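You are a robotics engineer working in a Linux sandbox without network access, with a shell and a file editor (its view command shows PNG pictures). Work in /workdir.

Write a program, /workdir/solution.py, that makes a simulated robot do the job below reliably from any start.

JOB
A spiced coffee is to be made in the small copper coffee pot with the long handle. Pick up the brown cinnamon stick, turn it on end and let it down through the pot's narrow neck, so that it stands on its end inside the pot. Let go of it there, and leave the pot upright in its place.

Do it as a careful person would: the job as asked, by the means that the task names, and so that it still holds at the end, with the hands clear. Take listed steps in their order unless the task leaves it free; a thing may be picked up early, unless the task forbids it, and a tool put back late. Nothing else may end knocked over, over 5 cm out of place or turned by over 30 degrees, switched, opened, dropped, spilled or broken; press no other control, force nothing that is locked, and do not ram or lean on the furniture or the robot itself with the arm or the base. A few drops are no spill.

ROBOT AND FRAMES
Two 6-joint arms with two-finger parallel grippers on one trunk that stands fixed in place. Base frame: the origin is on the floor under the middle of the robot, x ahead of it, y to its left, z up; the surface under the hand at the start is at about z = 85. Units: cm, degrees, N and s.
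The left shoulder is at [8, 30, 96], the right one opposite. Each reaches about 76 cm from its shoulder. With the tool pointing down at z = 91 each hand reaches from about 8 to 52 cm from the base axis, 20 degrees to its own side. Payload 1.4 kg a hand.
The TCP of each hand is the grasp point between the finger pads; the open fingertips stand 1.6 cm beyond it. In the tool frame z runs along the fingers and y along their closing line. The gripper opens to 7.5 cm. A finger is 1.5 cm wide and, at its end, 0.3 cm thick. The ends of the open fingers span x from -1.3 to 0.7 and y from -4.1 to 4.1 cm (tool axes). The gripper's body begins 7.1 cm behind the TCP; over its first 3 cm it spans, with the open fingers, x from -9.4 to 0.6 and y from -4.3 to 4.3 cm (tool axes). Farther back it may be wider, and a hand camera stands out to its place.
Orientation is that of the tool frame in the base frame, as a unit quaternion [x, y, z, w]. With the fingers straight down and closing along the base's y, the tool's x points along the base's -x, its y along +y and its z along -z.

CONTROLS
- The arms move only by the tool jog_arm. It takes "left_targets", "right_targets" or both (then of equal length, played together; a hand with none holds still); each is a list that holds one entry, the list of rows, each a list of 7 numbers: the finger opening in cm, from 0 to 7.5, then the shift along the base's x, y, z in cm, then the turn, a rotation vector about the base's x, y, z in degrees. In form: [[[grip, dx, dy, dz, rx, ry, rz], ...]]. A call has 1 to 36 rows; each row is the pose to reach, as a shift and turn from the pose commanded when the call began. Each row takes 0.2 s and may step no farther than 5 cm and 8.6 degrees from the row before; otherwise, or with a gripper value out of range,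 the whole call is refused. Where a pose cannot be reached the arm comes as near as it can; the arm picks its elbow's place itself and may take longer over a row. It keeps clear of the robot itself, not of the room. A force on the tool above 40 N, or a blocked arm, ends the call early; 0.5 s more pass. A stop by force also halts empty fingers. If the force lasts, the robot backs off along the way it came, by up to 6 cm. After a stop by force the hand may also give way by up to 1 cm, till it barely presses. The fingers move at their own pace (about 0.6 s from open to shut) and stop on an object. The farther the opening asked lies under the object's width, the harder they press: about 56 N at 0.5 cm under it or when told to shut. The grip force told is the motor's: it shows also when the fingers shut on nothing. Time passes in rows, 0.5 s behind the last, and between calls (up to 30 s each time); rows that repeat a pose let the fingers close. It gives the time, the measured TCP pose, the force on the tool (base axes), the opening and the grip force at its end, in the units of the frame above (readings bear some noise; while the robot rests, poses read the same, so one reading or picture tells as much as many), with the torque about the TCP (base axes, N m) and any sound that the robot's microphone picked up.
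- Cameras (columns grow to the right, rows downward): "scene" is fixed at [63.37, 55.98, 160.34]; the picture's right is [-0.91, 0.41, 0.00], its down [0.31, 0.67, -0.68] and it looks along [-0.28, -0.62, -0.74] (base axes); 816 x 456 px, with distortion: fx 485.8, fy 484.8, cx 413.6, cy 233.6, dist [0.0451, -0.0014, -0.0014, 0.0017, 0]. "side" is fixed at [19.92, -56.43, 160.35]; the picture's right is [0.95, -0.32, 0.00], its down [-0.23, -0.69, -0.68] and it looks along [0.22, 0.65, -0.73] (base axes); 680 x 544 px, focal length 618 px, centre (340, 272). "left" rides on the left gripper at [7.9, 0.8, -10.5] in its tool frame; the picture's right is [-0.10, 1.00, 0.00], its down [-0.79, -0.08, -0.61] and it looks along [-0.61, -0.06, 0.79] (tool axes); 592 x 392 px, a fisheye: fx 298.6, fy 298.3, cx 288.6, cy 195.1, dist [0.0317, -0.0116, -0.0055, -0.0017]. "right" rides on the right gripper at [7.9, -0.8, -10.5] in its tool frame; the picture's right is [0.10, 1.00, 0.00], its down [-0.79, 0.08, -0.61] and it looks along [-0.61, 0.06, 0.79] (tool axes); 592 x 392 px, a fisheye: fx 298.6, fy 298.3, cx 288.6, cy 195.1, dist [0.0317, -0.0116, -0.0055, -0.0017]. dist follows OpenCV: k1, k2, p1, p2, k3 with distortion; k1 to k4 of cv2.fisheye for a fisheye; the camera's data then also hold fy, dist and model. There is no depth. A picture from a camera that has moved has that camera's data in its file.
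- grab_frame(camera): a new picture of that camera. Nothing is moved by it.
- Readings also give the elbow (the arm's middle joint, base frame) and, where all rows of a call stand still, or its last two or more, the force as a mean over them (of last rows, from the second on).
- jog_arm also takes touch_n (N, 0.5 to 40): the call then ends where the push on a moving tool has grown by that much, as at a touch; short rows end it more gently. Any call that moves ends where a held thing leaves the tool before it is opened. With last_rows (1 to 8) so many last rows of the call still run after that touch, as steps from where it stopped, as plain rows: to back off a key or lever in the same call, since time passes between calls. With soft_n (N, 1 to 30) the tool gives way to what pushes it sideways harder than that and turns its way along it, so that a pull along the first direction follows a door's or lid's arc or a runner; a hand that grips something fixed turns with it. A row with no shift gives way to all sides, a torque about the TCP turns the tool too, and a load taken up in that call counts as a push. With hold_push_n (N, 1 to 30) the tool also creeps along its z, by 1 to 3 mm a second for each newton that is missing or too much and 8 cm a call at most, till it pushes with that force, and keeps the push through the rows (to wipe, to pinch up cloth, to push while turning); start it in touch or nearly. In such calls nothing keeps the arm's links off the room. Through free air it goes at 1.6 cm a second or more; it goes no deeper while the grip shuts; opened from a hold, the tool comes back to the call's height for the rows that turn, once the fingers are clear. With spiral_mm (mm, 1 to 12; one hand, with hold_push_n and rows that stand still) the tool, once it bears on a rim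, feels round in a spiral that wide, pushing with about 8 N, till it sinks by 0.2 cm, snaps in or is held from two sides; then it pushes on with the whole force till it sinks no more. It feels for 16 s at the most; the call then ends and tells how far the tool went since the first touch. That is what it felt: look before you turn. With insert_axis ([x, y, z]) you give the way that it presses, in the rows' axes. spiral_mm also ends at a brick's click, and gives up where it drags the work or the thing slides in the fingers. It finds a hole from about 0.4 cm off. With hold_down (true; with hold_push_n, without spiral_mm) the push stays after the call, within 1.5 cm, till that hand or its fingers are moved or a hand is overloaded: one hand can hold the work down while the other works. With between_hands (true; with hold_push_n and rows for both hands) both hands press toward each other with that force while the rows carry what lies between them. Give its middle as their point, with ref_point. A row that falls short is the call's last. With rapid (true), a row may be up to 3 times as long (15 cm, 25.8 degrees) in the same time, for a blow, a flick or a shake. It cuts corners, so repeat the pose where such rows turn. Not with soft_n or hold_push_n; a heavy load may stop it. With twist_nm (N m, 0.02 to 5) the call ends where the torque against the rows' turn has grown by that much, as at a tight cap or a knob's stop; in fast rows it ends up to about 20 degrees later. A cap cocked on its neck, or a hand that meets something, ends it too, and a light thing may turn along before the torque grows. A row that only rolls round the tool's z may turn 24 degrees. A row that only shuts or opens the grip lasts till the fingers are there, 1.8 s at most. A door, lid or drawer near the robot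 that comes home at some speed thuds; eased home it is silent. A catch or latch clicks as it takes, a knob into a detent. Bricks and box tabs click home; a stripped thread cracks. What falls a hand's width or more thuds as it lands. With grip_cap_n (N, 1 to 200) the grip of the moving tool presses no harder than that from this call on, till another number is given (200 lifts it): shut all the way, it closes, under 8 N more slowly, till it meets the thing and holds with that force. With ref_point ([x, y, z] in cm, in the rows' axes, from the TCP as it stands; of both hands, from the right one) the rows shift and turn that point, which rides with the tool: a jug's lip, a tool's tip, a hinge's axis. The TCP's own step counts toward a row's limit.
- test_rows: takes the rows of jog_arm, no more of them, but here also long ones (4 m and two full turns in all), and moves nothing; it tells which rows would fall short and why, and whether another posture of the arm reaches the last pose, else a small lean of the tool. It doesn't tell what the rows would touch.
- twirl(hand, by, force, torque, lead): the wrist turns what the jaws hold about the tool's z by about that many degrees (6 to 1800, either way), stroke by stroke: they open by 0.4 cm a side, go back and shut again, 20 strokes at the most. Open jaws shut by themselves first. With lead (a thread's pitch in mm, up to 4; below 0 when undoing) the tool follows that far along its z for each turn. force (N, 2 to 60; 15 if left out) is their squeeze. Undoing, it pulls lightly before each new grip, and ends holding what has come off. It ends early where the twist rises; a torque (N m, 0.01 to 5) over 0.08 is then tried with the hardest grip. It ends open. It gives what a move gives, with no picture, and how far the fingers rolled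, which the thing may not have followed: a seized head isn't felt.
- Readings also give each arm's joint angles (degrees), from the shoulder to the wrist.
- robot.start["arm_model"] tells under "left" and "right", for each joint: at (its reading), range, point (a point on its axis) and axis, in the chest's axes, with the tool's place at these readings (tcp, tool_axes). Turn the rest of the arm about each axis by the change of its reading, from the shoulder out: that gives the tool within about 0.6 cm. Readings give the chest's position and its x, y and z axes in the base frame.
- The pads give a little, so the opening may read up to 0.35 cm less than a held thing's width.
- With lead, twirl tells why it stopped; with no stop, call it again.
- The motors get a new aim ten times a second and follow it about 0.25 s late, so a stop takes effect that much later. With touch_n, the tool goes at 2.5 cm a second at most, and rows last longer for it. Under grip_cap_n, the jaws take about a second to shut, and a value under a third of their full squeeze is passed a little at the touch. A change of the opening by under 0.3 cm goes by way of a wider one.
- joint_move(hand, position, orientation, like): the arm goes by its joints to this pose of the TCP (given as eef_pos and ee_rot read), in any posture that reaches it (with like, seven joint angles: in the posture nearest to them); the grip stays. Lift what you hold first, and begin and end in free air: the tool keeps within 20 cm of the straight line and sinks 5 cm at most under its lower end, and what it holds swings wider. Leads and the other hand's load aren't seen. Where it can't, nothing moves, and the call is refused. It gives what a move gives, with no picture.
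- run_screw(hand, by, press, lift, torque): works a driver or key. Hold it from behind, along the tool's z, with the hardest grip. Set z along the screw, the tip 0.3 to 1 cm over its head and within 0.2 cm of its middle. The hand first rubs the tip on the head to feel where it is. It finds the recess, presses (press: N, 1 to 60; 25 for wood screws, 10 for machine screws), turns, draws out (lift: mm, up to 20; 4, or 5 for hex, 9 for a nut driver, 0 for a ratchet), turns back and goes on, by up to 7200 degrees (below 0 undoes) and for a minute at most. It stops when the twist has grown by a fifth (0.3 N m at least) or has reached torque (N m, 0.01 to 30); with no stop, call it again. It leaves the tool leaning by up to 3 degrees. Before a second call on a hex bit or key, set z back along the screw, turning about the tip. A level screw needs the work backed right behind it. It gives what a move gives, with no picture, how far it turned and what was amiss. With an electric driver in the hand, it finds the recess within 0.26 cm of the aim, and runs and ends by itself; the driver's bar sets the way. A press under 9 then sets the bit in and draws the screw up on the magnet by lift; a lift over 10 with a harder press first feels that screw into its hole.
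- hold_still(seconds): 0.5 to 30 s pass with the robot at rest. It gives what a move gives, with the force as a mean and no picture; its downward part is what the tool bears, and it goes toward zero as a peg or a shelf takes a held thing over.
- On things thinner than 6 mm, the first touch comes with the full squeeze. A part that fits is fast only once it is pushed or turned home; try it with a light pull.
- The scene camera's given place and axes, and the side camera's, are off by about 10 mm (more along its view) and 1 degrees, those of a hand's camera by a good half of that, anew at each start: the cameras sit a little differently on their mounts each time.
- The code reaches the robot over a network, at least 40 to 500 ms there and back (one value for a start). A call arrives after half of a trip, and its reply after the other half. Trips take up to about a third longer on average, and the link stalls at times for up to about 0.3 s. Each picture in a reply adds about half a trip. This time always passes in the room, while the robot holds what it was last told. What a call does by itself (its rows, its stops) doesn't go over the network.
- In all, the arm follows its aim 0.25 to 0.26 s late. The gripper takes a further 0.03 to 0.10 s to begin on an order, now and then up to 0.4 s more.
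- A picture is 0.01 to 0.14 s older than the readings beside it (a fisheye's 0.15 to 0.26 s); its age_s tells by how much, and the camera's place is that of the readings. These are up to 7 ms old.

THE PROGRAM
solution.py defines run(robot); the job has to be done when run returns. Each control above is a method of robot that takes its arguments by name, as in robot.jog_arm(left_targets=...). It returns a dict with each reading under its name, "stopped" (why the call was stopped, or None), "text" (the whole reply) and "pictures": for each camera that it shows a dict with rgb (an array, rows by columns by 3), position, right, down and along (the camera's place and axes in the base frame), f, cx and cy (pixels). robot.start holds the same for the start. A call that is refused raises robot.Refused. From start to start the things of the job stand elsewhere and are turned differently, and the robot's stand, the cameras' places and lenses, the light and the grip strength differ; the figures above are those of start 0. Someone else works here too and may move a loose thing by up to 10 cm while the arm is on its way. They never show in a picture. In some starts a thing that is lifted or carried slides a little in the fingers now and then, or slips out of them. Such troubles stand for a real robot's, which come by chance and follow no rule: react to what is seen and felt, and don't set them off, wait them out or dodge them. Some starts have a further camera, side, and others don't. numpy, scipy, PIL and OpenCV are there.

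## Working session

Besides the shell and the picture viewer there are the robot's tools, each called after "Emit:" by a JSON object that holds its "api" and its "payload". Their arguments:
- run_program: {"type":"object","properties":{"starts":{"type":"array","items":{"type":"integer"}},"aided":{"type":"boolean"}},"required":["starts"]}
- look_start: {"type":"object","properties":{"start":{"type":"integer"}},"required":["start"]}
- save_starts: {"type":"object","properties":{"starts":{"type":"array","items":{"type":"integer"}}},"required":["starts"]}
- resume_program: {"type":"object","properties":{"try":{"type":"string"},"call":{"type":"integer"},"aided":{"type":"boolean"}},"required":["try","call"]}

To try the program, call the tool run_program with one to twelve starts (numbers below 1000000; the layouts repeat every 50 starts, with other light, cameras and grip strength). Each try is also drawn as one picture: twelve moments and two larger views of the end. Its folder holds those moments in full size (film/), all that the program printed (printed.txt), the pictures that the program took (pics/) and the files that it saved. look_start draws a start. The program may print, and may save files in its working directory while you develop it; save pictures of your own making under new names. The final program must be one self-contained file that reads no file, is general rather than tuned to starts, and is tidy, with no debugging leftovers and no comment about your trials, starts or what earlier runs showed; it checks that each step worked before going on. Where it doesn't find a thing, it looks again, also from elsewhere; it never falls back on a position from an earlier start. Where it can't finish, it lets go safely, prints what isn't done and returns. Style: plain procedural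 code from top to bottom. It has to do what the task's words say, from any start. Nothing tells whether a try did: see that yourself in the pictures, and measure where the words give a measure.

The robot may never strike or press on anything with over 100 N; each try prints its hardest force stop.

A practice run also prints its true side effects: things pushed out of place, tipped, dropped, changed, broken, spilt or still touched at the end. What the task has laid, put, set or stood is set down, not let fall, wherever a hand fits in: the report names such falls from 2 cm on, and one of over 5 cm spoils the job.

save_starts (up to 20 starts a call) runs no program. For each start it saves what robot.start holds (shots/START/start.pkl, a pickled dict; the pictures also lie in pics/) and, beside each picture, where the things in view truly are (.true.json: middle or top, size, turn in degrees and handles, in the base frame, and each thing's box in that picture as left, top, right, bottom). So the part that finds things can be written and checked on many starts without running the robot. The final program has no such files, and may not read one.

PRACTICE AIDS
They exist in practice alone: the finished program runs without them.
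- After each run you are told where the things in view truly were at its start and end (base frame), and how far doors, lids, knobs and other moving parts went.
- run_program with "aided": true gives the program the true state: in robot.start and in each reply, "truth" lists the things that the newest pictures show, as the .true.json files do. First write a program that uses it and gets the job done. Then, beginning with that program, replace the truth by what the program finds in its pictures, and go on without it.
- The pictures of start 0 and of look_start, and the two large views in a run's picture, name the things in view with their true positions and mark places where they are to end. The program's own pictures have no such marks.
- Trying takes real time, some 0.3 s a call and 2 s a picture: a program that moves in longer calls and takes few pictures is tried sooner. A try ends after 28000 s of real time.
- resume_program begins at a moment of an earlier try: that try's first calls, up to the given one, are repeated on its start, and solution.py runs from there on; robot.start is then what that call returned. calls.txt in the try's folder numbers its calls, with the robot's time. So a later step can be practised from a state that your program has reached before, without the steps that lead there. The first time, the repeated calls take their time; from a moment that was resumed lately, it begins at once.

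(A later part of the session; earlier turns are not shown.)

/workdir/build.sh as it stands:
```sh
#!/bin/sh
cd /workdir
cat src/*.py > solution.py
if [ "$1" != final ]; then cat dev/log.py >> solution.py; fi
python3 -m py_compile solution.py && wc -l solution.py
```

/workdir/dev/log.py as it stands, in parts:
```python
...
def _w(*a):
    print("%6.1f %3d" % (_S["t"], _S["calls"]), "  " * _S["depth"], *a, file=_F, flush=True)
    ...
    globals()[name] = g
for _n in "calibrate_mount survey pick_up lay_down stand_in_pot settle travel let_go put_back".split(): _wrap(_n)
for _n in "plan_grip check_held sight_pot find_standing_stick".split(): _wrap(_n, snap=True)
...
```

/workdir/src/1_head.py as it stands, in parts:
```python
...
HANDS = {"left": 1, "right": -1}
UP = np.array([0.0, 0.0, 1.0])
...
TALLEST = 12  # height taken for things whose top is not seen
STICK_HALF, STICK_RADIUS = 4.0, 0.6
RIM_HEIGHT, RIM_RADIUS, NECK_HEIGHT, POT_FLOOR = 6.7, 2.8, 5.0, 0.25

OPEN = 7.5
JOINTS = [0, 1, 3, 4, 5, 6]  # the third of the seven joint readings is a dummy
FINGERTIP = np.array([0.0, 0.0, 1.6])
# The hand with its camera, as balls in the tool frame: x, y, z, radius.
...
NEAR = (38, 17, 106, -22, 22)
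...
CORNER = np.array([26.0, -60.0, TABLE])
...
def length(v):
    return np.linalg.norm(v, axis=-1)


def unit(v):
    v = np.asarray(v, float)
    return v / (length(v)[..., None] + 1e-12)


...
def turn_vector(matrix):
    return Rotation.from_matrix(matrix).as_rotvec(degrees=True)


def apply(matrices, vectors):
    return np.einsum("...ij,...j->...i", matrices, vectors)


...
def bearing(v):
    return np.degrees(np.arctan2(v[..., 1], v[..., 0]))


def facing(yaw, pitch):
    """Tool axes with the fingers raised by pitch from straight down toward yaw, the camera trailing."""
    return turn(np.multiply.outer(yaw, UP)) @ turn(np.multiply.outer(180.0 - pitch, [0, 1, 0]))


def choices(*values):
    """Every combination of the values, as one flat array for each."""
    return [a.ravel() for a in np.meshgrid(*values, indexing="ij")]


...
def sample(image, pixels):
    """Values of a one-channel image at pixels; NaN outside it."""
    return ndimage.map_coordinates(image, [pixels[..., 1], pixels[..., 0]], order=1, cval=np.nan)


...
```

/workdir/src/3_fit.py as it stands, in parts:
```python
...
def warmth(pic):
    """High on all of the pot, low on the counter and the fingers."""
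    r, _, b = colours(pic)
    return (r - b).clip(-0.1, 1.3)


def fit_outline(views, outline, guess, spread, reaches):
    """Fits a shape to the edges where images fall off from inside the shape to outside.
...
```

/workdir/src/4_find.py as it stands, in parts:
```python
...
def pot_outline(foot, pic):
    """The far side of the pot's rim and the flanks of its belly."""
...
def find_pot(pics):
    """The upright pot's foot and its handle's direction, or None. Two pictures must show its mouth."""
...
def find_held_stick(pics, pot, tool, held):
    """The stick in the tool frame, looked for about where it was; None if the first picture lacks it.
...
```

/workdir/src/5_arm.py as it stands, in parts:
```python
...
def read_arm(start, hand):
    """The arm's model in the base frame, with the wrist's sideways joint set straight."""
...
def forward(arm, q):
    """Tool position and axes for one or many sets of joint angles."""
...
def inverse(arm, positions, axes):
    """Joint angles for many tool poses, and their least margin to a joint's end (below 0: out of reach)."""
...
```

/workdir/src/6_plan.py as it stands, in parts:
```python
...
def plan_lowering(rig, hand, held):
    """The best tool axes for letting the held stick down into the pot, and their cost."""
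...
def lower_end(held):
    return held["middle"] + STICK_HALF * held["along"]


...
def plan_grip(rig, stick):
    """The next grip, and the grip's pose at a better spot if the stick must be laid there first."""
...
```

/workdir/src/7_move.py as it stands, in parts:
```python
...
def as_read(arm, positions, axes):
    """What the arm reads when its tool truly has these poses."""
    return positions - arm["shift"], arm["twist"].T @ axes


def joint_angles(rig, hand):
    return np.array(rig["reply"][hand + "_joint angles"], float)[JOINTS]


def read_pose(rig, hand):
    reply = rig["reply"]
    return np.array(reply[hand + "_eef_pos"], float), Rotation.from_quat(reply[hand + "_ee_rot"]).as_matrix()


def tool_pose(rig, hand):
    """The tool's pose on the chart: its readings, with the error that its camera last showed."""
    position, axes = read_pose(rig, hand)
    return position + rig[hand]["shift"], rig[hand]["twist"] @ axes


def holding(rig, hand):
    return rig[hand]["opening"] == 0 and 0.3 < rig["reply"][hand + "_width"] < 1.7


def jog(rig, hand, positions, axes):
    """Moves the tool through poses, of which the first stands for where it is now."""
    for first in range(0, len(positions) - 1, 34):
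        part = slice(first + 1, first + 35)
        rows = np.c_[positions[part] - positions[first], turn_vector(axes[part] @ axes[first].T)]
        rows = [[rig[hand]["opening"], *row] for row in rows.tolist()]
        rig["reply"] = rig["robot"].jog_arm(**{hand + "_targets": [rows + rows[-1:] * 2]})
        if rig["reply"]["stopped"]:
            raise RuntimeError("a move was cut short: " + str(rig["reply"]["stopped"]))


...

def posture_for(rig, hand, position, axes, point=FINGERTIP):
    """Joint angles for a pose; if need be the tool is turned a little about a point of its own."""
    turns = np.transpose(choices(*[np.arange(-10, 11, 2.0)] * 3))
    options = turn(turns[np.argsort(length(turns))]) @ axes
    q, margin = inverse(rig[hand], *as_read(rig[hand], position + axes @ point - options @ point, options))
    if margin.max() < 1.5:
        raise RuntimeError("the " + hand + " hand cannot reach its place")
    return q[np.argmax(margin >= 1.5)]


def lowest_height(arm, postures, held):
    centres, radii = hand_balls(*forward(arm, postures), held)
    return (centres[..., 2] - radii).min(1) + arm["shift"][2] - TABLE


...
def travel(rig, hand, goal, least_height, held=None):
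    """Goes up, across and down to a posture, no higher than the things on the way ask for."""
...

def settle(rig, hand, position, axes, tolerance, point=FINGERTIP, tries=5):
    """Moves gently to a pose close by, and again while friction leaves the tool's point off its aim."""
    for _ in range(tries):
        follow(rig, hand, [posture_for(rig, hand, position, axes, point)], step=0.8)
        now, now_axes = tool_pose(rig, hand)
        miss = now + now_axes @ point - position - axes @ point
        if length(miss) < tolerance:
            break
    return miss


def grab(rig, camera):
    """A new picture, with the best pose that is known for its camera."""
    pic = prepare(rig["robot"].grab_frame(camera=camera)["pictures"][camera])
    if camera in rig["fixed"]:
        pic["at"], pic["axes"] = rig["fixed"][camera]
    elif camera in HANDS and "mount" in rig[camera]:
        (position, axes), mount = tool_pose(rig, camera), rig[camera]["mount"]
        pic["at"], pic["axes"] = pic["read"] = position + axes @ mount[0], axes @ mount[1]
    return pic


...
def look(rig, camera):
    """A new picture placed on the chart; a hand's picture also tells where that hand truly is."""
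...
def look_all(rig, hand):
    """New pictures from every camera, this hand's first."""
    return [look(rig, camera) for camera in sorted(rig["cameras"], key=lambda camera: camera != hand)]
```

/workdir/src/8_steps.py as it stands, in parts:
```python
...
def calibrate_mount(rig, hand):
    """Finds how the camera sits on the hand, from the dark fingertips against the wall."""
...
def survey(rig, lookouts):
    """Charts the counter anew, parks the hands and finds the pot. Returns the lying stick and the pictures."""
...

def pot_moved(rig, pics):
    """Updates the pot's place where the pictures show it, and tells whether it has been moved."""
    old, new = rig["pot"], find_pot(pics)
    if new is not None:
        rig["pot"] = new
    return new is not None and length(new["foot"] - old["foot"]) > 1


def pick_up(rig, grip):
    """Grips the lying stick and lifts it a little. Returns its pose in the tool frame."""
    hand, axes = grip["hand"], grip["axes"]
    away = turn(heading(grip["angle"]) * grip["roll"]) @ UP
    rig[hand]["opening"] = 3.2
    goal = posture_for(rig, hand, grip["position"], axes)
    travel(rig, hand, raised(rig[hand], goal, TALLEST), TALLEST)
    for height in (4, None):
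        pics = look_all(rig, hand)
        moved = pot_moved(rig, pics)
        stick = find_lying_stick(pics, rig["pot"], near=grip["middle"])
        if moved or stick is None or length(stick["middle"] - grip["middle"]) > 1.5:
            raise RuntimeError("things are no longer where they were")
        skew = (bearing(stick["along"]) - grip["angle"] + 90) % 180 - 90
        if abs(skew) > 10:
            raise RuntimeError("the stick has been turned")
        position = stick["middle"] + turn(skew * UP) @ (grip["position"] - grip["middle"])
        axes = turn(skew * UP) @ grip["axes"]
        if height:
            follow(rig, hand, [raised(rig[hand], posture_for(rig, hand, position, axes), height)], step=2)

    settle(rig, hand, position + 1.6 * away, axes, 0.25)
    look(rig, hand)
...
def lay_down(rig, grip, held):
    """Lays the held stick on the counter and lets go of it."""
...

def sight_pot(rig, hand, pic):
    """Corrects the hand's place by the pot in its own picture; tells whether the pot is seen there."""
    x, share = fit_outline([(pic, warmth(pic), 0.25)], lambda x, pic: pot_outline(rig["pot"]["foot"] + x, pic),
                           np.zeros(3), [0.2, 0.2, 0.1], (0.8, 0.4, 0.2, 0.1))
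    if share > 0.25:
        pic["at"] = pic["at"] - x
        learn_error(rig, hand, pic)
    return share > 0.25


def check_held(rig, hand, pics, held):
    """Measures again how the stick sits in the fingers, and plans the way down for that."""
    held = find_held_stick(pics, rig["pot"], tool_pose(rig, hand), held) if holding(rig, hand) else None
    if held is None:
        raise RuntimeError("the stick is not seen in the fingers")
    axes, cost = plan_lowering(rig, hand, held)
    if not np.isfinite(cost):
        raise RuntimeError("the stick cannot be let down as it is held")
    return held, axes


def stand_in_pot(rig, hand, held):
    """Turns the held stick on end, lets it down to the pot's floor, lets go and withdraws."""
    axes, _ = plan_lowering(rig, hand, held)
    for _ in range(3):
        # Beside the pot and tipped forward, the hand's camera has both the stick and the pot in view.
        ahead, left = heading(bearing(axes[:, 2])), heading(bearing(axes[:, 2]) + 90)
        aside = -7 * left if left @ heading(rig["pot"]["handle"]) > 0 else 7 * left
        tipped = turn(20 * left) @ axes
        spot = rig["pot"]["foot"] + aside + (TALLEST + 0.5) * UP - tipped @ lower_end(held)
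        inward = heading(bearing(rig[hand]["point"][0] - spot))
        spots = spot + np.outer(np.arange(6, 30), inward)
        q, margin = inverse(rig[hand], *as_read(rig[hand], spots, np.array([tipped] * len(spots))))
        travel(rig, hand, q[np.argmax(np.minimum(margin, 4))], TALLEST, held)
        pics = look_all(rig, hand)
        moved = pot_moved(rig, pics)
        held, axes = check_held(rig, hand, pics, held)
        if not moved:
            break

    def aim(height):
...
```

View /workdir/pics/a.png

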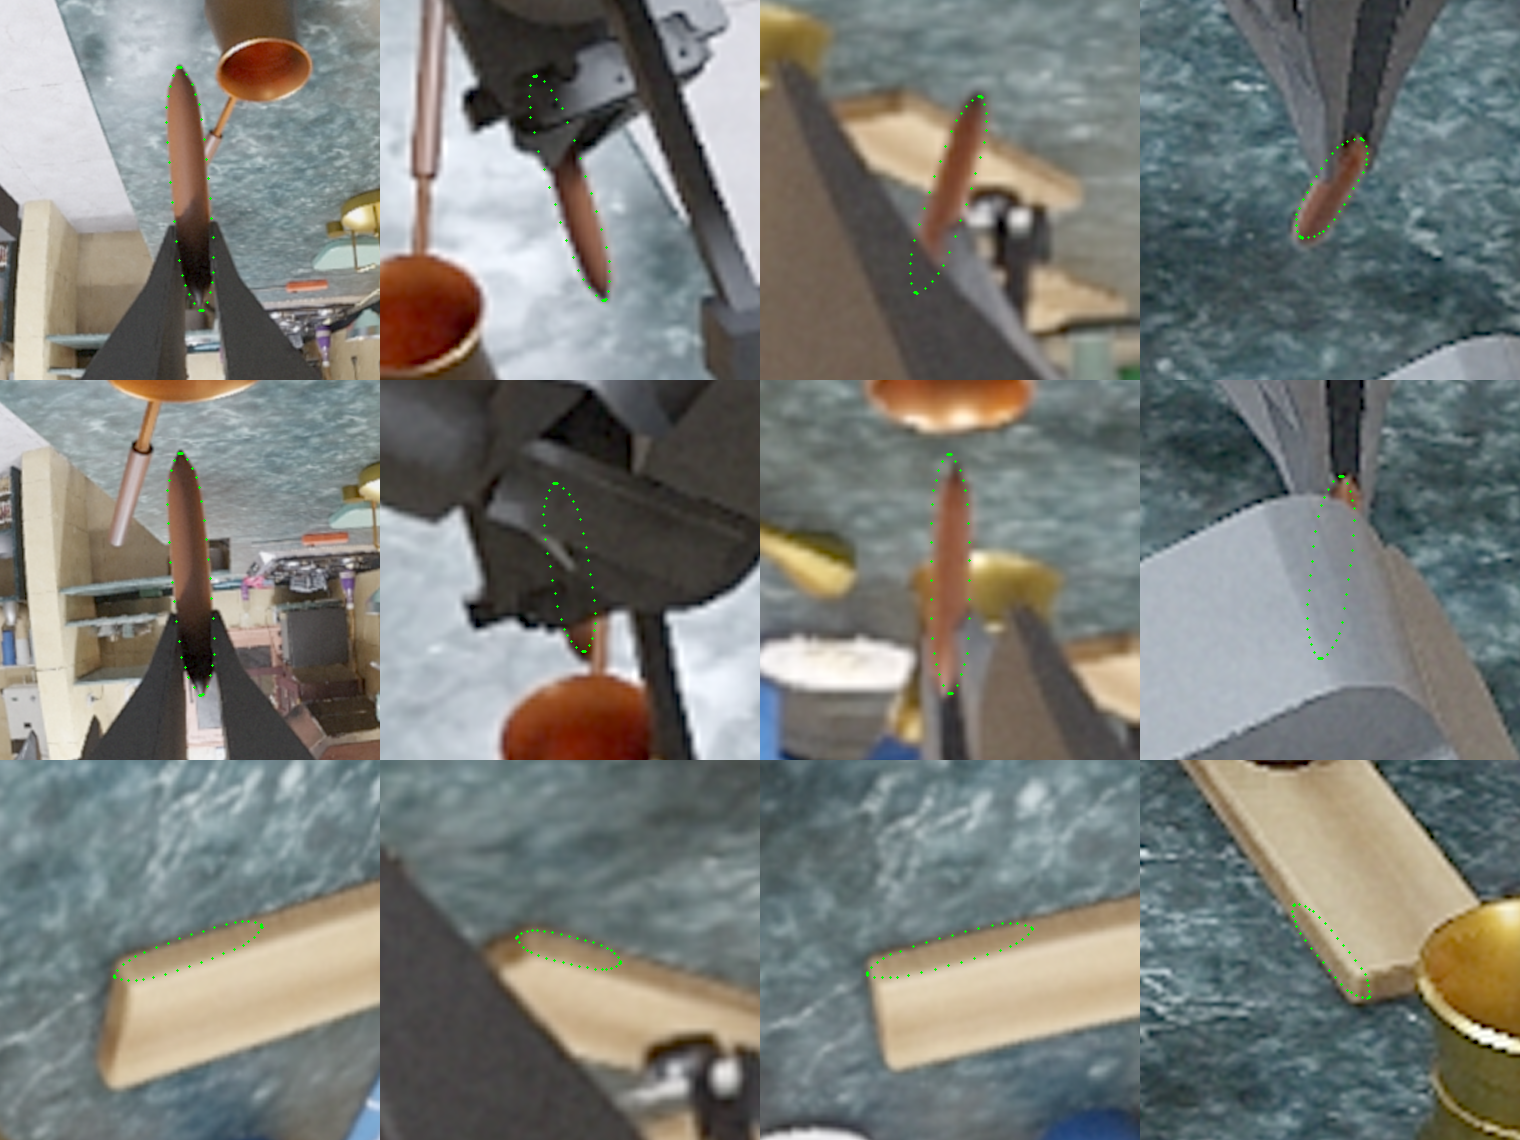

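```bash
cd /workdir && python3 - <<'EOF'
import re
def sub(f,a,b):
    s=open(f).read(); assert s.count(a)==1,(f,a,s.count(a)); open(f,'w').write(s.replace(a,b))
s=open('src/7_move.py').read()
a=s.index('def jog('); b=s.index('def posture_for(')
s=s[:a]+'''def jog(rig, hand, path):
    """Moves the arm's aim through postures, one a row."""
    arm = rig[hand]
    for first in range(0, len(path), 34):
        part = path[first:first + 34]
        positions, axes = forward(arm, np.array([arm["aim"], *part, part[-1], part[-1]]))
        rows = np.c_[positions[1:] - positions[0], turn_vector(axes[1:] @ axes[0].T)]
        rig["reply"] = rig["robot"].jog_arm(**{hand + "_targets": [[[arm["opening"], *row] for row in rows.tolist()]]})
        fell_short = rig["reply"]["stopped"] or "out of reach" in rig["reply"]["text"]
        arm["aim"] = joint_angles(rig, hand) if fell_short else part[-1]
        if rig["reply"]["stopped"]:
            raise RuntimeError("a move was cut short: " + str(rig["reply"]["stopped"]))
        if fell_short:
            return


def set_opening(rig, hand, opening):
    rig[hand]["opening"] = opening
    jog(rig, hand, [rig[hand]["aim"]] * 3)


def follow(rig, hand, postures, step=3.0):
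    """Moves by the joints from posture to posture, easing in and out, by up to step cm a row."""
    arm = rig[hand]
    path = [arm["aim"]]
    for goal in postures:
        positions, axes = forward(arm, np.linspace(path[-1], goal, 21))
        turns = length(turn_vector(axes[1:] @ np.swapaxes(axes[:-1], 1, 2)))
        count = int(np.ceil(20 * np.pi / 2 * max(length(np.diff(positions, axis=0)).max() / step, turns.max() / 7.5)))
        path += list(path[-1] + np.outer(1 - np.cos(np.linspace(0, np.pi, count + 1)[1:]), goal - path[-1]) / 2)
    jog(rig, hand, path[1:])


'''+s[b:]
a=s.index('def settle('); b=s.index('def grab(')
s=s[:a]+'''def settle(rig, hand, position, axes, tolerance, point=FINGERTIP, tries=5):
    """Moves gently to a pose close by, and again while friction leaves the tool's point off its aim."""
    arm = rig[hand]
    for _ in range(tries):
        lag = (arm["aim"] - joint_angles(rig, hand)).clip(-MOST_LAG, MOST_LAG)
        goal = posture_for(rig, hand, position, axes, point) + lag
        follow(rig, hand, [goal.clip(arm["range"][:, 0] + 1, arm["range"][:, 1] - 1)], step=0.8)
        now, now_axes = tool_pose(rig, hand)
        miss = now + now_axes @ point - position - axes @ point
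        if length(miss) < tolerance:
            break
    return miss


'''+s[b:]
open('src/7_move.py','w').write(s)
sub('src/1_head.py','FINGERTIP =','MOST_LAG = 3.0  # how far a joint is aimed past its goal to overcome friction\nFINGERTIP =')
s=open('src/8_steps.py').read()
a=s.index('def pot_moved('); b=s.index('def pick_up(')
s=s[:a]+'''def pot_moved(rig, pics):
    """Tells whether the pictures show the pot at a new place, and notes that place."""
    pot = find_pot(pics)
    moved = pot is not None and length(pot["foot"] - rig["pot"]["foot"]) > 0.7
    if moved:
        rig["pot"] = pot
    elif pot is not None:
        rig["pot"]["foot"] = pot["foot"]
    return moved


def overlook_pot(rig, hand, held=None):
    """Takes the hand to where its camera looks into the pot, past the stick if it holds it."""
    foot = rig["pot"]["foot"]
    aside, pitch, beside, distance = choices(np.arange(-60, 61, 10.0), np.arange(10, 71, 5.0),
                                             [0.0] if held is None else [-0.3, 0.3], np.arange(16, 36, 2.0))
    axes = facing(bearing(foot - rig[hand]["point"][0]) + aside, pitch)
    sight = rig[hand]["mount"][0] + distance[:, None] * unit(np.c_[-0.37 + 0 * beside, beside, 0.93 + 0 * beside])
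    positions = foot + RIM_HEIGHT * UP - apply(axes, sight)
    q, margin = inverse(rig[hand], *as_read(rig[hand], positions, axes))
    cost = ((8 - margin).clip(0) + (TALLEST + 0.5 - lowest_height(rig[hand], q, held)).clip(0) * 3
            + pitch / 30 + distance / 8 + (aside / 50) ** 2)
    if held is not None:
        below = positions + axes @ held["middle"] - CORNER
        cost += 0.15 * (10 - np.nan_to_num(sample(rig["border"], below[:, 1::-1]))).clip(0)
    travel(rig, hand, q[np.argmin(cost)], TALLEST, held)
    return look_all(rig, hand)


'''+s[b:]
a=s.index('def sight_pot(')
s=s[:a]+'''def sight_pot(rig, hand, pic):
    """Tells whether the hand's own picture shows the pot where it should be."""
    x, share = fit_outline([(pic, warmth(pic), 0.25)], lambda x, pic: pot_outline(rig["pot"]["foot"] + x, pic),
                           np.zeros(3), [0.2, 0.2, 0.1], (0.8, 0.4, 0.2, 0.1))
    return share > 0.25 and length(x) < 0.9


def check_held(rig, hand, pics, held):
    """Measures again how the stick sits in the fingers."""
    held = find_held_stick(pics, rig["pot"], tool_pose(rig, hand), held) if holding(rig, hand) else None
    if held is None:
        raise RuntimeError("the stick is not seen in the fingers")
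    return held


def stand_in_pot(rig, hand, held):
    """Turns the held stick on end, lets it down to the pot's floor, lets go and withdraws."""
    def aim(height):
        """Tool position with the stick's end at that height and its line through the middle of the neck."""
        down = axes @ held["along"]
        end = rig["pot"]["foot"] + NECK_HEIGHT * UP + down * (height - NECK_HEIGHT) / down[2]
        return end - axes @ lower_end(held)

    for _ in range(4):
        pics = overlook_pot(rig, hand, held)
        if pot_moved(rig, pics):
            continue
        held = check_held(rig, hand, pics, held)
        axes, cost = plan_lowering(rig, hand, held)
        if not np.isfinite(cost):
            raise RuntimeError("the stick cannot be let down as it is held")
        travel(rig, hand, posture_for(rig, hand, aim(RIM_HEIGHT + 2.2), axes, lower_end(held)), TALLEST, held)
        pics = look_all(rig, hand)
        ends = np.array([lower_end(held), lower_end(check_held(rig, hand, pics, held))])
        slid = 15 * length(np.subtract(*unit(ends - rig[hand]["mount"][0]))) > 0.25
        if not slid and not pot_moved(rig, pics[1:]) and sight_pot(rig, hand, pics[0]):
            break
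    else:
        raise RuntimeError("the stick could not be brought over the pot")
    settle(rig, hand, aim(RIM_HEIGHT + 0.8), axes, 0.3, lower_end(held))
    settle(rig, hand, aim(4), axes, 0.35, lower_end(held))
    sight_pot(rig, hand, look(rig, hand))
    settle(rig, hand, aim(1.5), axes, 0.25, lower_end(held))
    settle(rig, hand, aim(POT_FLOOR), axes, 0.2, lower_end(held), tries=3)
    sight_pot(rig, hand, look(rig, hand))
    set_opening(rig, hand, 1.9)
    settle(rig, hand, aim(POT_FLOOR + 4), axes, 1, tries=2)


def find_standing_stick(pics, pot):
    return True


def run(robot):
    rig = {"robot": robot, "reply": robot.start, "cameras": list(robot.start["pictures"]), "fixed": {}}
    for hand in HANDS:
        rig[hand] = dict(read_arm(robot.start, hand), aim=joint_angles(rig, hand), opening=OPEN,
                         shift=np.zeros(3), twist=np.eye(3))
    for hand in HANDS:
        position, axes = read_pose(rig, hand)
        follow(rig, hand, [posture_for(rig, hand, position + rise * UP, axes) for rise in (5, 10)])
        calibrate_mount(rig, hand)
    for attempt in range(5):
        try:
            stick, pics = survey(rig, [NEAR])
            if stick is None:
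                print("no stick lying")
                return
            grip, better = plan_grip(rig, stick)
            if grip is None:
                print("no plan")
                return
            held = pick_up(rig, grip)
            if better is None:
                stand_in_pot(rig, grip["hand"], held)
                find_standing_stick(overlook_pot(rig, grip["hand"]), rig["pot"])
                return
            else:
                lay_down(rig, better, held)
        except RuntimeError as trouble:
            print(trouble)
            if any(holding(rig, hand) for hand in HANDS):
                lay_down(rig, *rig["taken"])
'''
open('src/8_steps.py','w').write(s)
sub('src/1_head.py','6.7, 2.8, 5.0, 0.25','6.7, 2.8, 5.0, 0.4')
EOF
sed -i 's/let_go put_back/let_go put_back overlook_pot/' dev/log.py; ./build.sh; python3 - <<'EOF'
import pickle,numpy as np
for n in (0,7,13):
    s=pickle.load(open(f'/workdir/shots/{n}/start.pkl','rb')); print(s['left_eef_pos'],s['arm_model']['left']['range'],s['arm_model']['left']['at'],s['arm_model']['left']['tcp'])
EOF
```

```text
1109 solution.py
[39.78, 29.97, 88.55] [[-148.0, 173.0], [-88.0, 118.0], [0.0, 0.0], [2.0, 175.0], [-88.0, 88.0], [2.0, 178.0], [-118.0, 118.0]] [0.33, 26.69, 0.0, 93.13, 59.94, 90.48, -0.29] [39.8, 29.97, -7.44]
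[39.39, 30.12, 88.92] [[-148.0, 173.0], [-88.0, 118.0], [0.0, 0.0], [2.0, 175.0], [-88.0, 88.0], [2.0, 178.0], [-118.0, 118.0]] [-0.37, 26.54, 0.0, 92.72, 61.48, 89.6, -0.35] [39.39, 30.13, -7.09]
[39.91, 29.91, 88.51] [[-148.0, 173.0], [-88.0, 118.0], [0.0, 0.0], [2.0, 175.0], [-88.0, 88.0], [2.0, 178.0], [-118.0, 118.0]] [-0.03, 26.69, 0.0, 93.23, 59.56, 89.62, -0.25] [39.9, 29.92, -7.5]
```

Emit:
{"api": "run_program", "payload": {"starts": [1,2,3,4,5,6], "aided": true}}

```text
start 1: the program ran to its end; ended at 363 s after 204 calls; force stops 0; side effects: none; picture: runs/008_start1/film.png
truly, at the start (base frame, cm): cinnamon stick middle [69.2, 3.7, 85.6], turned -171.0 degrees; copper coffee pot middle [59.6, -23.8, 90.4], turned 161.0 degrees; crockery cupboard left drawer middle [68.1, -34.7, 72.1], slid to 0.0 (shut 0.0, open 35.9); cutlery chest top drawer middle [67.5, 13.3, 72.0], slid to 0.0 (shut 0.0, open 35.9); brass mortar middle [77.0, 30.0, 89.6], turned -180.0 degrees; coffee cup middle [74.2, -17.0, 87.5], turned -180.0 degrees; wick snuffer middle [76.5, -45.1, 86.2], turned 10.0 degrees; spirit burner middle [78.2, -37.0, 89.7], turned -90.0 degrees; brass pestle middle [79.7, 11.0, 86.7], turned -90.0 degrees
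truly, at the end (base frame, cm): cinnamon stick middle [65.1, -26.2, 89.2], turned -45.0 degrees; copper coffee pot middle [59.6, -23.8, 90.4], turned 161.0 degrees; coffee cup middle [74.2, -17.0, 87.5], turned -180.0 degrees; spirit burner middle [78.2, -37.0, 89.7], turned -90.0 degrees; wick snuffer middle [76.5, -45.1, 86.2], turned 10.0 degrees; crockery cupboard left drawer middle [68.1, -34.7, 72.1], slid to 0.0 (shut 0.0, open 35.9); brass weight middle [90.0, -3.0, 87.9], turned -90.0 degrees; brass pestle middle [79.7, 11.0, 86.7], turned -90.0 degrees; brass weight middle [90.0, 2.5, 87.1], turned -90.0 degrees
truly, parts that move: crockery cupboard left drawer slides from 0 (shut) to 359 (open) mm: 0 at the start, 0 to 0 on the way, 0 at the end; cutlery chest top drawer slides from 0 (shut) to 359 (open) mm: 0 at the start, 0 to 0 on the way, 0 at the end; balance beam turns from -7 (shut) to 7 (open) degrees: 0 at the start, 0 to 0 on the way, 0 at the end; right balance pan turns from -9 (shut) to 9 (open) degrees: 0 at the start, 0 to 0 on the way, 0 at the end; left balance pan turns from -9 (shut) to 9 (open) degrees: 0 at the start, 0 to 0 on the way, 0 at the end; cutlery chest second drawer slides from 0 (shut) to 359 (open) mm: 0 at the start, 0 to 0 on the way, 0 at the end; press ram slides from 0 (shut) to 93 (open) mm: 0 at the start, 0 to 0 on the way, 0 at the end
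the fingers did not get hold of the stick
the fingers did not get hold of the stick

start 2: the program ran to its end; ended at 550 s after 365 calls; force stops 0; side effects: none; picture: runs/008_start2/film.png
truly, at the start (base frame, cm): cinnamon stick middle [44.1, 16.7, 85.6], turned -24.0 degrees; copper coffee pot middle [50.4, -18.7, 90.4], turned -39.0 degrees; wick snuffer middle [71.5, -40.1, 86.2], turned 10.0 degrees; brass mortar middle [72.0, 35.0, 89.6], turned -180.0 degrees; spirit burner middle [73.2, -32.0, 89.7], turned -90.0 degrees; coffee cup middle [69.2, -12.0, 87.5], turned -180.0 degrees; brass pestle middle [74.7, 16.0, 86.7], turned -90.0 degrees; cutlery chest second drawer middle [62.4, 18.3, 56.2], slid to 0.0 (shut 0.0, open 35.9)
truly, at the end (base frame, cm): cinnamon stick middle [47.2, -16.1, 89.2], turned 141.0 degrees; copper coffee pot middle [50.4, -18.7, 90.4], turned -39.0 degrees; coffee cup middle [69.2, -12.0, 87.5], turned -180.0 degrees; spirit burner middle [73.2, -32.0, 89.7], turned -90.0 degrees; crockery cupboard left drawer middle [63.1, -29.7, 72.1], slid to 0.0 (shut 0.0, open 35.9); wick snuffer middle [71.5, -40.1, 86.2], turned 10.0 degrees; brass pestle middle [74.7, 16.0, 86.7], turned -90.0 degrees
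truly, parts that move: cutlery chest second drawer slides from 0 (shut) to 359 (open) mm: 0 at the start, 0 to 0 on the way, 0 at the end; crockery cupboard left drawer slides from 0 (shut) to 359 (open) mm: 0 at the start, 0 to 0 on the way, 0 at the end; crockery cupboard right drawer slides from 0 (shut) to 359 (open) mm: 0 at the start, 0 to 0 on the way, 0 at the end; cutlery chest top drawer slides from 0 (shut) to 359 (open) mm: 0 at the start, 0 to 0 on the way, 0 at the end
the stick could not be brought over the pot
the stick could not be brought over the pot
the stick could not be brought over the pot

start 3: the program ran to its end; ended at 412 s after 271 calls; force stops 0; side effects: none; picture: runs/008_start3/film.png
truly, at the start (base frame, cm): cinnamon stick middle [53.7, 12.9, 85.6], turned -10.0 degrees; copper coffee pot middle [52.6, -11.0, 90.4], turned 23.0 degrees; wick snuffer middle [71.5, -40.1, 86.2], turned 10.0 degrees; brass mortar middle [72.0, 35.0, 89.6], turned -180.0 degrees; spirit burner middle [73.2, -32.0, 89.7], turned -90.0 degrees; coffee cup middle [69.2, -12.0, 87.5], turned -180.0 degrees; brass pestle middle [74.7, 16.0, 86.7], turned -90.0 degrees; cutlery chest second drawer middle [62.4, 18.3, 56.2], slid to 0.0 (shut 0.0, open 35.9)
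truly, at the end (base frame, cm): cinnamon stick middle [48.7, -12.5, 89.2], turned -163.0 degrees; copper coffee pot middle [52.6, -10.9, 90.4], turned 22.0 degrees; coffee cup middle [69.2, -12.0, 87.5], turned -180.0 degrees; spirit burner middle [73.2, -32.0, 89.7], turned -90.0 degrees; wick snuffer middle [71.5, -40.1, 86.2], turned 10.0 degrees; brass pestle middle [74.7, 16.0, 86.7], turned -90.0 degrees; brass weight middle [85.0, 2.0, 87.9], turned -90.0 degrees; cutlery chest top drawer middle [62.5, 18.3, 72.0], slid to 0.0 (shut 0.0, open 35.9)
truly, parts that move: cutlery chest second drawer slides from 0 (shut) to 359 (open) mm: 0 at the start, 0 to 0 on the way, 0 at the end; crockery cupboard left drawer slides from 0 (shut) to 359 (open) mm: 0 at the start, 0 to 0 on the way, 0 at the end; crockery cupboard right drawer slides from 0 (shut) to 359 (open) mm: 0 at the start, 0 to 0 on the way, 0 at the end; cutlery chest top drawer slides from 0 (shut) to 359 (open) mm: 0 at the start, 0 to 0 on the way, 0 at the end
the stick could not be brought over the pot
the stick could not be brought over the pot

start 4: the program ran to its end; ended at 199 s after 104 calls; force stops 0; side effects: none; picture: runs/008_start4/film.png
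truly, at the start (base frame, cm): cinnamon stick middle [66.5, 4.6, 85.6], turned -140.0 degrees; copper coffee pot middle [60.2, -24.0, 90.4], turned -72.0 degrees; crockery cupboard left drawer middle [68.1, -34.7, 72.1], slid to 0.0 (shut 0.0, open 35.9); cutlery chest top drawer middle [67.5, 13.3, 72.0], slid to 0.0 (shut 0.0, open 35.9); coffee cup middle [74.2, -17.0, 87.5], turned -180.0 degrees; brass mortar middle [77.0, 30.0, 89.6], turned -180.0 degrees; wick snuffer middle [76.5, -45.1, 86.2], turned 10.0 degrees; spirit burner middle [78.2, -37.0, 89.7], turned -90.0 degrees; brass pestle middle [79.7, 11.0, 86.7], turned -90.0 degrees
truly, at the end (base frame, cm): cinnamon stick middle [59.4, -19.9, 89.2], turned -43.0 degrees; copper coffee pot middle [60.2, -24.0, 90.4], turned -72.0 degrees; coffee cup middle [74.2, -17.0, 87.5], turned -180.0 degrees; spirit burner middle [78.2, -37.0, 89.7], turned -90.0 degrees; crockery cupboard left drawer middle [68.1, -34.7, 72.1], slid to 0.0 (shut 0.0, open 35.9); wick snuffer middle [76.5, -45.1, 86.2], turned 10.0 degrees; brass weight middle [90.0, -3.0, 87.9], turned -90.0 degrees; brass pestle middle [79.7, 11.0, 86.7], turned -90.0 degrees; brass weight middle [90.0, 2.5, 87.1], turned -90.0 degrees; cutlery chest top drawer middle [67.5, 13.3, 72.0], slid to 0.0 (shut 0.0, open 35.9)
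truly, parts that move: crockery cupboard left drawer slides from 0 (shut) to 359 (open) mm: 0 at the start, 0 to 0 on the way, 0 at the end; cutlery chest top drawer slides from 0 (shut) to 359 (open) mm: 0 at the start, 0 to 0 on the way, 0 at the end; balance beam turns from -7 (shut) to 7 (open) degrees: 0 at the start, 0 to 0 on the way, 0 at the end; right balance pan turns from -9 (shut) to 9 (open) degrees: 0 at the start, 0 to 0 on the way, 0 at the end; left balance pan turns from -9 (shut) to 9 (open) degrees: 0 at the start, 0 to 0 on the way, 0 at the end; cutlery chest second drawer slides from 0 (shut) to 359 (open) mm: 0 at the start, 0 to 0 on the way, 0 at the end

start 5: the program ran to its end; ended at 657 s after 370 calls; force stops 0; side effects: none; picture: runs/008_start5/film.png
truly, at the start (base frame, cm): cinnamon stick middle [60.0, 1.7, 85.6], turned 6.0 degrees; copper coffee pot middle [46.6, -9.6, 90.4], turned 47.0 degrees; coffee cup middle [69.2, -22.0, 87.5], turned -180.0 degrees; brass mortar middle [72.0, 25.0, 89.6], turned -180.0 degrees; spirit burner middle [73.2, -42.0, 89.7], turned -90.0 degrees; wick snuffer middle [71.5, -50.1, 86.2], turned 10.0 degrees; nut cracker middle [73.0, 50.0, 88.4], turned -90.0 degrees; brass pestle middle [74.7, 6.0, 86.7], turned -90.0 degrees; vegetable cupboard right drawer middle [63.1, 56.3, 61.6], slid to 0.0 (shut 0.0, open 35.9)
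truly, at the end (base frame, cm): cinnamon stick middle [50.4, 6.1, 85.6], turned -22.0 degrees; copper coffee pot middle [46.6, -9.6, 90.4], turned 47.0 degrees; cutlery chest top drawer middle [62.5, 8.3, 72.0], slid to 0.0 (shut 0.0, open 35.9); brass pestle middle [74.7, 6.0, 86.7], turned -90.0 degrees; brass mortar middle [72.0, 25.0, 89.6], turned -180.0 degrees; cutlery chest second drawer middle [62.4, 8.3, 56.2], slid to 0.0 (shut 0.0, open 35.9); coffee cup middle [69.2, -22.0, 87.5], turned -180.0 degrees; brass weight middle [85.0, 8.5, 86.7], turned -90.0 degrees; brass weight middle [85.0, 3.0, 87.1], turned -90.0 degrees; brass weight middle [85.0, 14.0, 86.3], turned -90.0 degrees; brass weight middle [85.0, -2.5, 87.1], turned -90.0 degrees; brass weight middle [85.0, -8.0, 87.9], turned -90.0 degrees
truly, parts that move: vegetable cupboard right drawer slides from 0 (shut) to 359 (open) mm: 0 at the start, 0 to 0 on the way, 0 at the end; cracker lever turns from -80 (shut) to 0 (open) degrees: -80 at the start, -80 to -80 on the way, -80 at the end; crockery cupboard left drawer slides from 0 (shut) to 359 (open) mm: 0 at the start, 0 to 0 on the way, 0 at the end; cutlery chest top drawer slides from 0 (shut) to 359 (open) mm: 0 at the start, 0 to 0 on the way, 0 at the end; balance beam turns from -7 (shut) to 7 (open) degrees: 0 at the start, 0 to 0 on the way, 0 at the end; left balance pan turns from -9 (shut) to 9 (open) degrees: 0 at the start, 0 to 0 on the way, 0 at the end; cutlery chest second drawer slides from 0 (shut) to 359 (open) mm: 0 at the start, 0 to 0 on the way, 0 at the end
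the stick could not be brought over the pot
the stick could not be brought over the pot
the stick could not be brought over the pot
the stick could not be brought over the pot

start 6: the program ran to its end; ended at 202 s after 107 calls; force stops 0; side effects: none; picture: runs/008_start6/film.png
truly, at the start (base frame, cm): cinnamon stick middle [58.9, 24.8, 85.6], turned -55.0 degrees; copper coffee pot middle [58.6, -19.8, 90.4], turned 116.0 degrees; crockery cupboard left drawer middle [68.1, -34.7, 72.1], slid to 0.0 (shut 0.0, open 35.9); cutlery chest top drawer middle [67.5, 13.3, 72.0], slid to 0.0 (shut 0.0, open 35.9); brass mortar middle [77.0, 30.0, 89.6], turned -180.0 degrees; coffee cup middle [74.2, -17.0, 87.5], turned -180.0 degrees; wick snuffer middle [76.5, -45.1, 86.2], turned 10.0 degrees; spirit burner middle [78.2, -37.0, 89.7], turned -90.0 degrees; brass pestle middle [79.7, 11.0, 86.7], turned -90.0 degrees
truly, at the end (base frame, cm): cinnamon stick middle [61.8, -24.8, 89.1], turned 153.0 degrees; copper coffee pot middle [58.6, -19.8, 90.4], turned 117.0 degrees; coffee cup middle [74.2, -17.0, 87.5], turned -180.0 degrees; spirit burner middle [78.2, -37.0, 89.7], turned -90.0 degrees; wick snuffer middle [76.5, -45.1, 86.2], turned 10.0 degrees; crockery cupboard left drawer middle [68.1, -34.7, 72.1], slid to 0.0 (shut 0.0, open 35.9); brass weight middle [90.0, -3.0, 87.9], turned -90.0 degrees; brass pestle middle [79.7, 11.0, 86.7], turned -90.0 degrees; brass weight middle [90.0, 2.5, 87.1], turned -90.0 degrees
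truly, parts that move: crockery cupboard left drawer slides from 0 (shut) to 359 (open) mm: 0 at the start, 0 to 0 on the way, 0 at the end; cutlery chest top drawer slides from 0 (shut) to 359 (open) mm: 0 at the start, 0 to 0 on the way, 0 at the end; cracker lever turns from -80 (shut) to 0 (open) degrees: -80 at the start, -80 to -80 on the way, -80 at the end; cutlery chest second drawer slides from 0 (shut) to 359 (open) mm: 0 at the start, 0 to 0 on the way, 0 at the end
```

```bash
cd /workdir && for n in 2 3 5; do echo == $n; grep -E "find_held_stick|< sight_pot|find_pot|< pick_up|> overlook|! " runs/008_start$n/dbg.txt | sed 's/  */ /g' | cut -c1-120 | awk '/overlook/{c++} c>=1 && c<=3' | head -24; done
```

```text
== 2
 127.7 80 > overlook_pot left {middle=[ 1.69 -0. 2.31] along=[ 0.87 -0. 0.5 ]} 
 137.9 86 < find_pot {foot=[ 46.52 -15.23 85. ] handle=322.00}
 137.9 86 < find_held_stick {middle=[ 1.54 -0.04 2.28] along=[0.87 0.01 0.5 ]}
 143.5 91 < find_held_stick {middle=[ 1.01 -0.04 2.07] along=[0.88 0.03 0.47]}
 143.5 91 > overlook_pot left {middle=[ 1.54 -0.04 2.28] along=[0.87 0.01 0.5 ]} 
 148.2 96 < find_pot {foot=[ 46.52 -15.13 85. ] handle=322.00}
 148.2 96 < find_held_stick {middle=[ 1.51 -0.03 2.28] along=[0.87 0.01 0.5 ]}
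 153.3 101 < find_held_stick {middle=[ 0.99 -0.05 2.08] along=[0.88 0.02 0.47]}
 153.3 101 > overlook_pot left {middle=[ 1.51 -0.03 2.28] along=[0.87 0.01 0.5 ]} 
 157.8 106 < find_pot {foot=[ 46.53 -15.14 85. ] handle=322.00}
 157.8 106 < find_held_stick {middle=[ 1.54 -0.02 2.29] along=[0.87 0.01 0.5 ]}
 163.1 111 < find_held_stick {middle=[ 0.32 -0.1 1.76] along=[0.89 0.05 0.45]}
== 3
 128.0 80 > overlook_pot right {middle=[ 1.7 -0. 2.25] along=[0.87 0. 0.5 ]} 
 135.6 85 < find_pot {foot=[ 47.67 -12.71 85. ] handle=24.00}
 135.6 85 < find_held_stick {middle=[ 1.65 -0.01 2.27] along=[ 0.87 -0.03 0.49]}
 141.0 90 < find_held_stick {middle=[1.4 0.04 2.07] along=[ 0.86 -0.05 0.5 ]}
 141.0 90 > overlook_pot right {middle=[ 1.65 -0.01 2.27] along=[ 0.87 -0.03 0.49]} 
 146.0 95 < find_pot {foot=[ 47.65 -12.75 85. ] handle=24.00}
 146.0 95 < find_held_stick {middle=[1.58 0.01 2.27] along=[ 0.88 -0.03 0.47]}
 151.3 100 < find_held_stick {middle=[1.4 0.09 2.07] along=[ 0.87 -0.03 0.49]}
 151.3 100 > overlook_pot right {middle=[1.58 0.01 2.27] along=[ 0.88 -0.03 0.47]} 
 156.0 105 < find_pot {foot=[ 47.63 -12.76 85. ] handle=24.00}
 156.0 105 < find_held_stick {middle=[1.63 0. 2.31] along=[ 0.88 -0.02 0.47]}
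 161.4 110 < find_held_stick {middle=[1.38 0.06 2.07] along=[ 0.87 -0.05 0.49]}
== 5
 138.6 73 > overlook_pot right {middle=[ 1.67 -0. 2.28] along=[0.86 0. 0.5 ]} 
 148.7 79 < find_pot {foot=[ 43.26 -13.03 85. ] handle=46.00}
 148.7 79 < find_held_stick {middle=[ 1.53 -0. 2.18] along=[ 0.9 -0.02 0.44]}
 155.9 84 < find_held_stick {middle=[1.01 0.01 1.93] along=[0.86 0. 0.52]}
 155.9 84 > overlook_pot right {middle=[ 1.53 -0. 2.18] along=[ 0.9 -0.02 0.44]} 
 162.5 89 < find_pot {foot=[ 43.31 -13.03 85. ] handle=46.00}
 162.5 89 < find_held_stick {middle=[ 1.56 -0.02 2.29] along=[ 0.87 -0. 0.5 ]}
 169.3 94 < find_held_stick {middle=[1.13 0.01 2.03] along=[ 0.87 -0.03 0.49]}
 169.3 94 > overlook_pot right {middle=[ 1.56 -0.02 2.29] along=[ 0.87 -0. 0.5 ]} 
 175.8 99 < find_pot {foot=[ 43.3 -13.04 85. ] handle=46.00}
 175.8 99 < find_held_stick {middle=[ 1.59 -0.02 2.3 ] along=[0.86 0. 0.52]}
 182.7 104 < find_held_stick {middle=[ 0.14 -0.12 1.28] along=[0.8 0.08 0.6 ]}
```

```bash
cd /workdir && for n in 1 2 3 4 5 6; do echo == $n; grep -E "< plan_grip" runs/008_start$n/dbg.txt | sed -E 's/position=\[[^]]*\] axes=z\[[^]]*\]y\[[^]]*\] //g; s/  */ /g; s/\.00//g'; done; grep -B7 -A1 "! pick_up" runs/008_start1/dbg.txt | sed 's/  */ /g' | cut -c1-200
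```

```text
== 1
 27.4 16 < plan_grip ({hand=left middle=[68.44 3.84 85.6 ] angle=188.79 roll=12 slant=-45 shift=2.30 cost=5.15},{hand=left middle=[54. 0. 85.6] angle=510 roll=0 slant=-45 shift=2.30 cost=4.12})
 98.3 55 < plan_grip ({hand=right middle=[54.53 -0.04 85.6 ] angle=330.12 roll=0 slant=30 shift=-2.20 cost=3.33},None)
 155.2 85 < plan_grip ({hand=left middle=[55.62 -1.12 85.6 ] angle=156.41 roll=0 slant=-30 shift=0 cost=0.83},{hand=left middle=[54. 0. 85.6] angle=510 roll=0 slant=-30 shift=0 cost=3.36})
 225.2 125 < plan_grip ({hand=right middle=[54.15 0.11 85.6 ] angle=328.55 roll=0 slant=30 shift=-2.20 cost=3.26},None)
 282.1 155 < plan_grip ({hand=right middle=[55.18 0.36 85.6 ] angle=317.26 roll=10 slant=30 shift=-2.20 cost=6.03},None)
== 2
 25.8 16 < plan_grip ({hand=left middle=[44.06 16.2 85.6 ] angle=156.17 roll=0 slant=0 shift=0 cost=0},{hand=left middle=[46. 16. 85.6] angle=465 roll=0 slant=0 shift=0 cost=2.06})
 90.8 58 < plan_grip ({hand=left middle=[46. 16.09 85.6 ] angle=284.34 roll=0 slant=30 shift=-2.20 cost=1.64},None)
 217.2 142 < plan_grip ({hand=left middle=[45.86 16.13 85.6 ] angle=283.65 roll=0 slant=30 shift=-2.20 cost=1.64},None)
 339.4 223 < plan_grip ({hand=left middle=[45.77 16.04 85.6 ] angle=282.49 roll=0 slant=30 shift=-2.20 cost=1.64},None)
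 464.9 306 < plan_grip ({hand=left middle=[45.59 16.12 85.6 ] angle=281.72 roll=0 slant=30 shift=-2.20 cost=1.64},None)
== 3
 25.2 16 < plan_grip ({hand=left middle=[53.57 12.66 85.6 ] angle=170.10 roll=0 slant=-15 shift=0 cost=0.22},{hand=left middle=[48. 6. 85.6] angle=517.50 roll=0 slant=-15 shift=0 cost=2.02})
 93.0 60 < plan_grip ({hand=right middle=[47.84 5.86 85.6 ] angle=336.12 roll=0 slant=30 shift=-2.20 cost=1.59},None)
 215.2 141 < plan_grip ({hand=right middle=[48.02 5.64 85.6 ] angle=335.79 roll=0 slant=30 shift=-2.20 cost=1.59},None)
 340.1 224 < plan_grip ({hand=right middle=[48.1 5.43 85.6 ] angle=336.27 roll=0 slant=30 shift=-2.20 cost=1.59},None)
== 4
 28.6 16 < plan_grip ({hand=right middle=[66.3 4.59 85.6 ] angle=219.67 roll=12 slant=-45 shift=2.30 cost=7.35},{hand=right middle=[52. 2. 85.6] angle=510 roll=0 slant=-45 shift=2.30 cost=6.98})
 107.0 55 < plan_grip ({hand=right middle=[52.65 2.25 85.6 ] angle=332.45 roll=0 slant=30 shift=-2.20 cost=6.09},None)
== 5
 28.2 16 < plan_grip ({hand=left middle=[59.81 1.76 85.6 ] angle=185.78 roll=4 slant=-45 shift=-2.30 cost=3.21},{hand=left middle=[50. 6. 85.6] angle=517.50 roll=0 slant=-45 shift=-2.30 cost=2.54})
 101.1 55 < plan_grip ({hand=right middle=[49.99 6.1 85.6 ] angle=337.78 roll=0 slant=30 shift=-2.20 cost=1.93},None)
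 244.3 136 < plan_grip ({hand=right middle=[50.05 6.04 85.6 ] angle=337.87 roll=0 slant=30 shift=-2.20 cost=2.09},None)
 392.5 220 < plan_grip ({hand=right middle=[50.17 6.03 85.6 ] angle=337.62 roll=0 slant=30 shift=-2.20 cost=1.94},None)
 533.7 299 < plan_grip ({hand=right middle=[50.35 6.04 85.6 ] angle=337.70 roll=0 slant=30 shift=-2.20 cost=1.98},None)
== 6
 28.7 16 < plan_grip ({hand=left middle=[58.25 24.07 85.6 ] angle=124.65 roll=-4 slant=-22.50 shift=0 cost=0.61},{hand=left middle=[50. 4. 85.6] angle=517.50 roll=0 slant=-22.50 shift=0 cost=5.94})
 103.6 55 < plan_grip ({hand=right middle=[50.04 3.9 85.6 ] angle=336.61 roll=0 slant=30 shift=-2.20 cost=5.05},None)
 126.8 69 > settle right [52.14 1.26 86.67] z[ 0.44 -0.25 -0.87]y[-0.49 -0.87 0. ] 0.15 {tries=3}
 128.2 70 jog right 4 [ 2.8 0.04 -0.07 -0.61 -0.12 -0.24 0.05] -> [52.22, 2.23, 87.75] F [-0.3, -0.8, -0.1] w 2.83 0.1 q [ 47.2 62. 45.1 63.2 120.2 -106.3] 
 129.5 71 jog right 3 [ 2.8 0.08 -0.05 0.18 0.21 0.05 -0.23] -> [52.27, 2.14, 87.75] F [0.2, -0.5, -0.5] w 2.83 0.1 q [ 47.1 62. 45.1 63.2 120.2 -106.3] 
 130.8 72 jog right 3 [ 2.8 0.02 0.03 0.18 0.21 0.05 -0.13] -> [52.31, 2.15, 88.33] F [-3.3, -4.6, -0.7] w 2.83 0.0 q [ 47.1 62. 43.9 64.2 120.1 -105.8] 
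 130.8 72 < settle [0.06 0.01 0.4 ]
 132.7 73 TRUE cinnamon stick {'centre': [56.0, -1.3, 85.6], 'size': [8.0, 1.2, 1.2], 'yaw': 158.0, 'tilt': 1}
 132.7 73 jog right 5 [0. 0. 0. 0. 0. 0. 0.] -> [52.38, 2.2, 88.66] F [0.4, -0.6, 1.2] w 0.0 38.1 q [ 47.2 61.8 43.8 64.1 120.6 -105.9] 
 132.7 73 ! pick_up RuntimeError('the fingers did not get hold of the stick')
 132.7 73 > survey ((38,17,106,-22,22)) 
--
 253.1 139 > settle right [51.83 1.41 86.67] z[ 0.43 -0.25 -0.87]y[-0.5 -0.87 0. ] 0.15 {tries=3}
 254.6 140 jog right 4 [ 2.8 0.02 -0.11 -0.59 0.17 -0.33 -0. ] -> [51.83, 2.21, 87.73] F [3.4, 5.6, 2.8] w 2.77 0.0 q [ 47.6 62.2 44.8 64.1 120.4 -104.8] 
 255.8 141 jog right 3 [ 2.8 0.08 0.05 0.2 0.34 -0.07 -0.04] -> [51.83, 2.17, 87.73] F [-1.3, -2.9, 0.2] w 2.77 0.0 q [ 47.5 62.2 44.8 64.1 120.4 -104.9] 
 257.1 142 jog right 3 [ 2.8 0.02 0.12 0.2 0.39 -0.1 -0.03] -> [52.1, 2.5, 88.29] F [1.1, 2.1, 1.2] w 2.77 0.0 q [ 47.5 62.4 43. 64.6 120.2 -104.9] 
 257.1 142 < settle [0.25 0.25 0.41]
 259.0 143 TRUE cinnamon stick {'centre': [55.6, 0.2, 85.5], 'size': [8.0, 1.2, 1.2], 'yaw': 139.0, 'tilt': 63}
 259.0 143 jog right 5 [0. 0. 0. 0. 0. 0. 0.] -> [52.07, 2.56, 88.7] F [-2.3, -1.8, 0.6] w 0.0 41.4 q [ 47.7 61.9 43.6 64.3 120.6 -104.9] 
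 259.0 143 ! pick_up RuntimeError('the fingers did not get hold of the stick')
 259.0 143 > survey ((38,17,106,-22,22)) 
```

```bash
cd /workdir && cat >> dev/log.py <<'EOF'
_jog = jog
def jog(rig, hand, *a, **k):
    try:
        return _jog(rig, hand, *a, **k)
    finally:
        _w("   lag", rig[hand]["aim"] - joint_angles(rig, hand))
EOF
cat > dev/ex7.py <<'EOF'

def run(robot):
    rig = {"robot": robot, "reply": robot.start, "cameras": list(robot.start["pictures"]), "fixed": {}}
    for hand in HANDS:
        rig[hand] = dict(read_arm(robot.start, hand), aim=joint_angles(rig, hand), opening=OPEN,
                         shift=np.zeros(3), twist=np.eye(3))
    hand='right'
    position, axes = read_pose(rig, hand)
    follow(rig, hand, [posture_for(rig, hand, position + rise * UP, axes) for rise in (5, 10)])
    q=np.array([47.2,45,45.1,63.2,120.2,-106.3])
    follow(rig,hand,[q])
    f=open('ex.txt','w')
    def note(t): print(t,rig['reply']['time'],forward(rig[hand],rig[hand]['aim'])[0],read_pose(rig,hand)[0],joint_angles(rig,hand),rig[hand]['aim']-joint_angles(rig,hand),rig['reply']['right_force'],file=f,flush=True)
    note('go')
    for i in range(4):
        rig['reply']=robot.hold_still(seconds=1.5); note('hold')
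    p,R=forward(rig[hand],q)
    for dz in [-.3]*8+[0]*3+[.3]*8+[0]*3:
        p=p+dz*UP
        jog(rig,hand,[posture_for(rig,hand,p,R)]); note(dz)
EOF
cat src/*.py dev/ex7.py > solution.py
```

```text
(no output)
```

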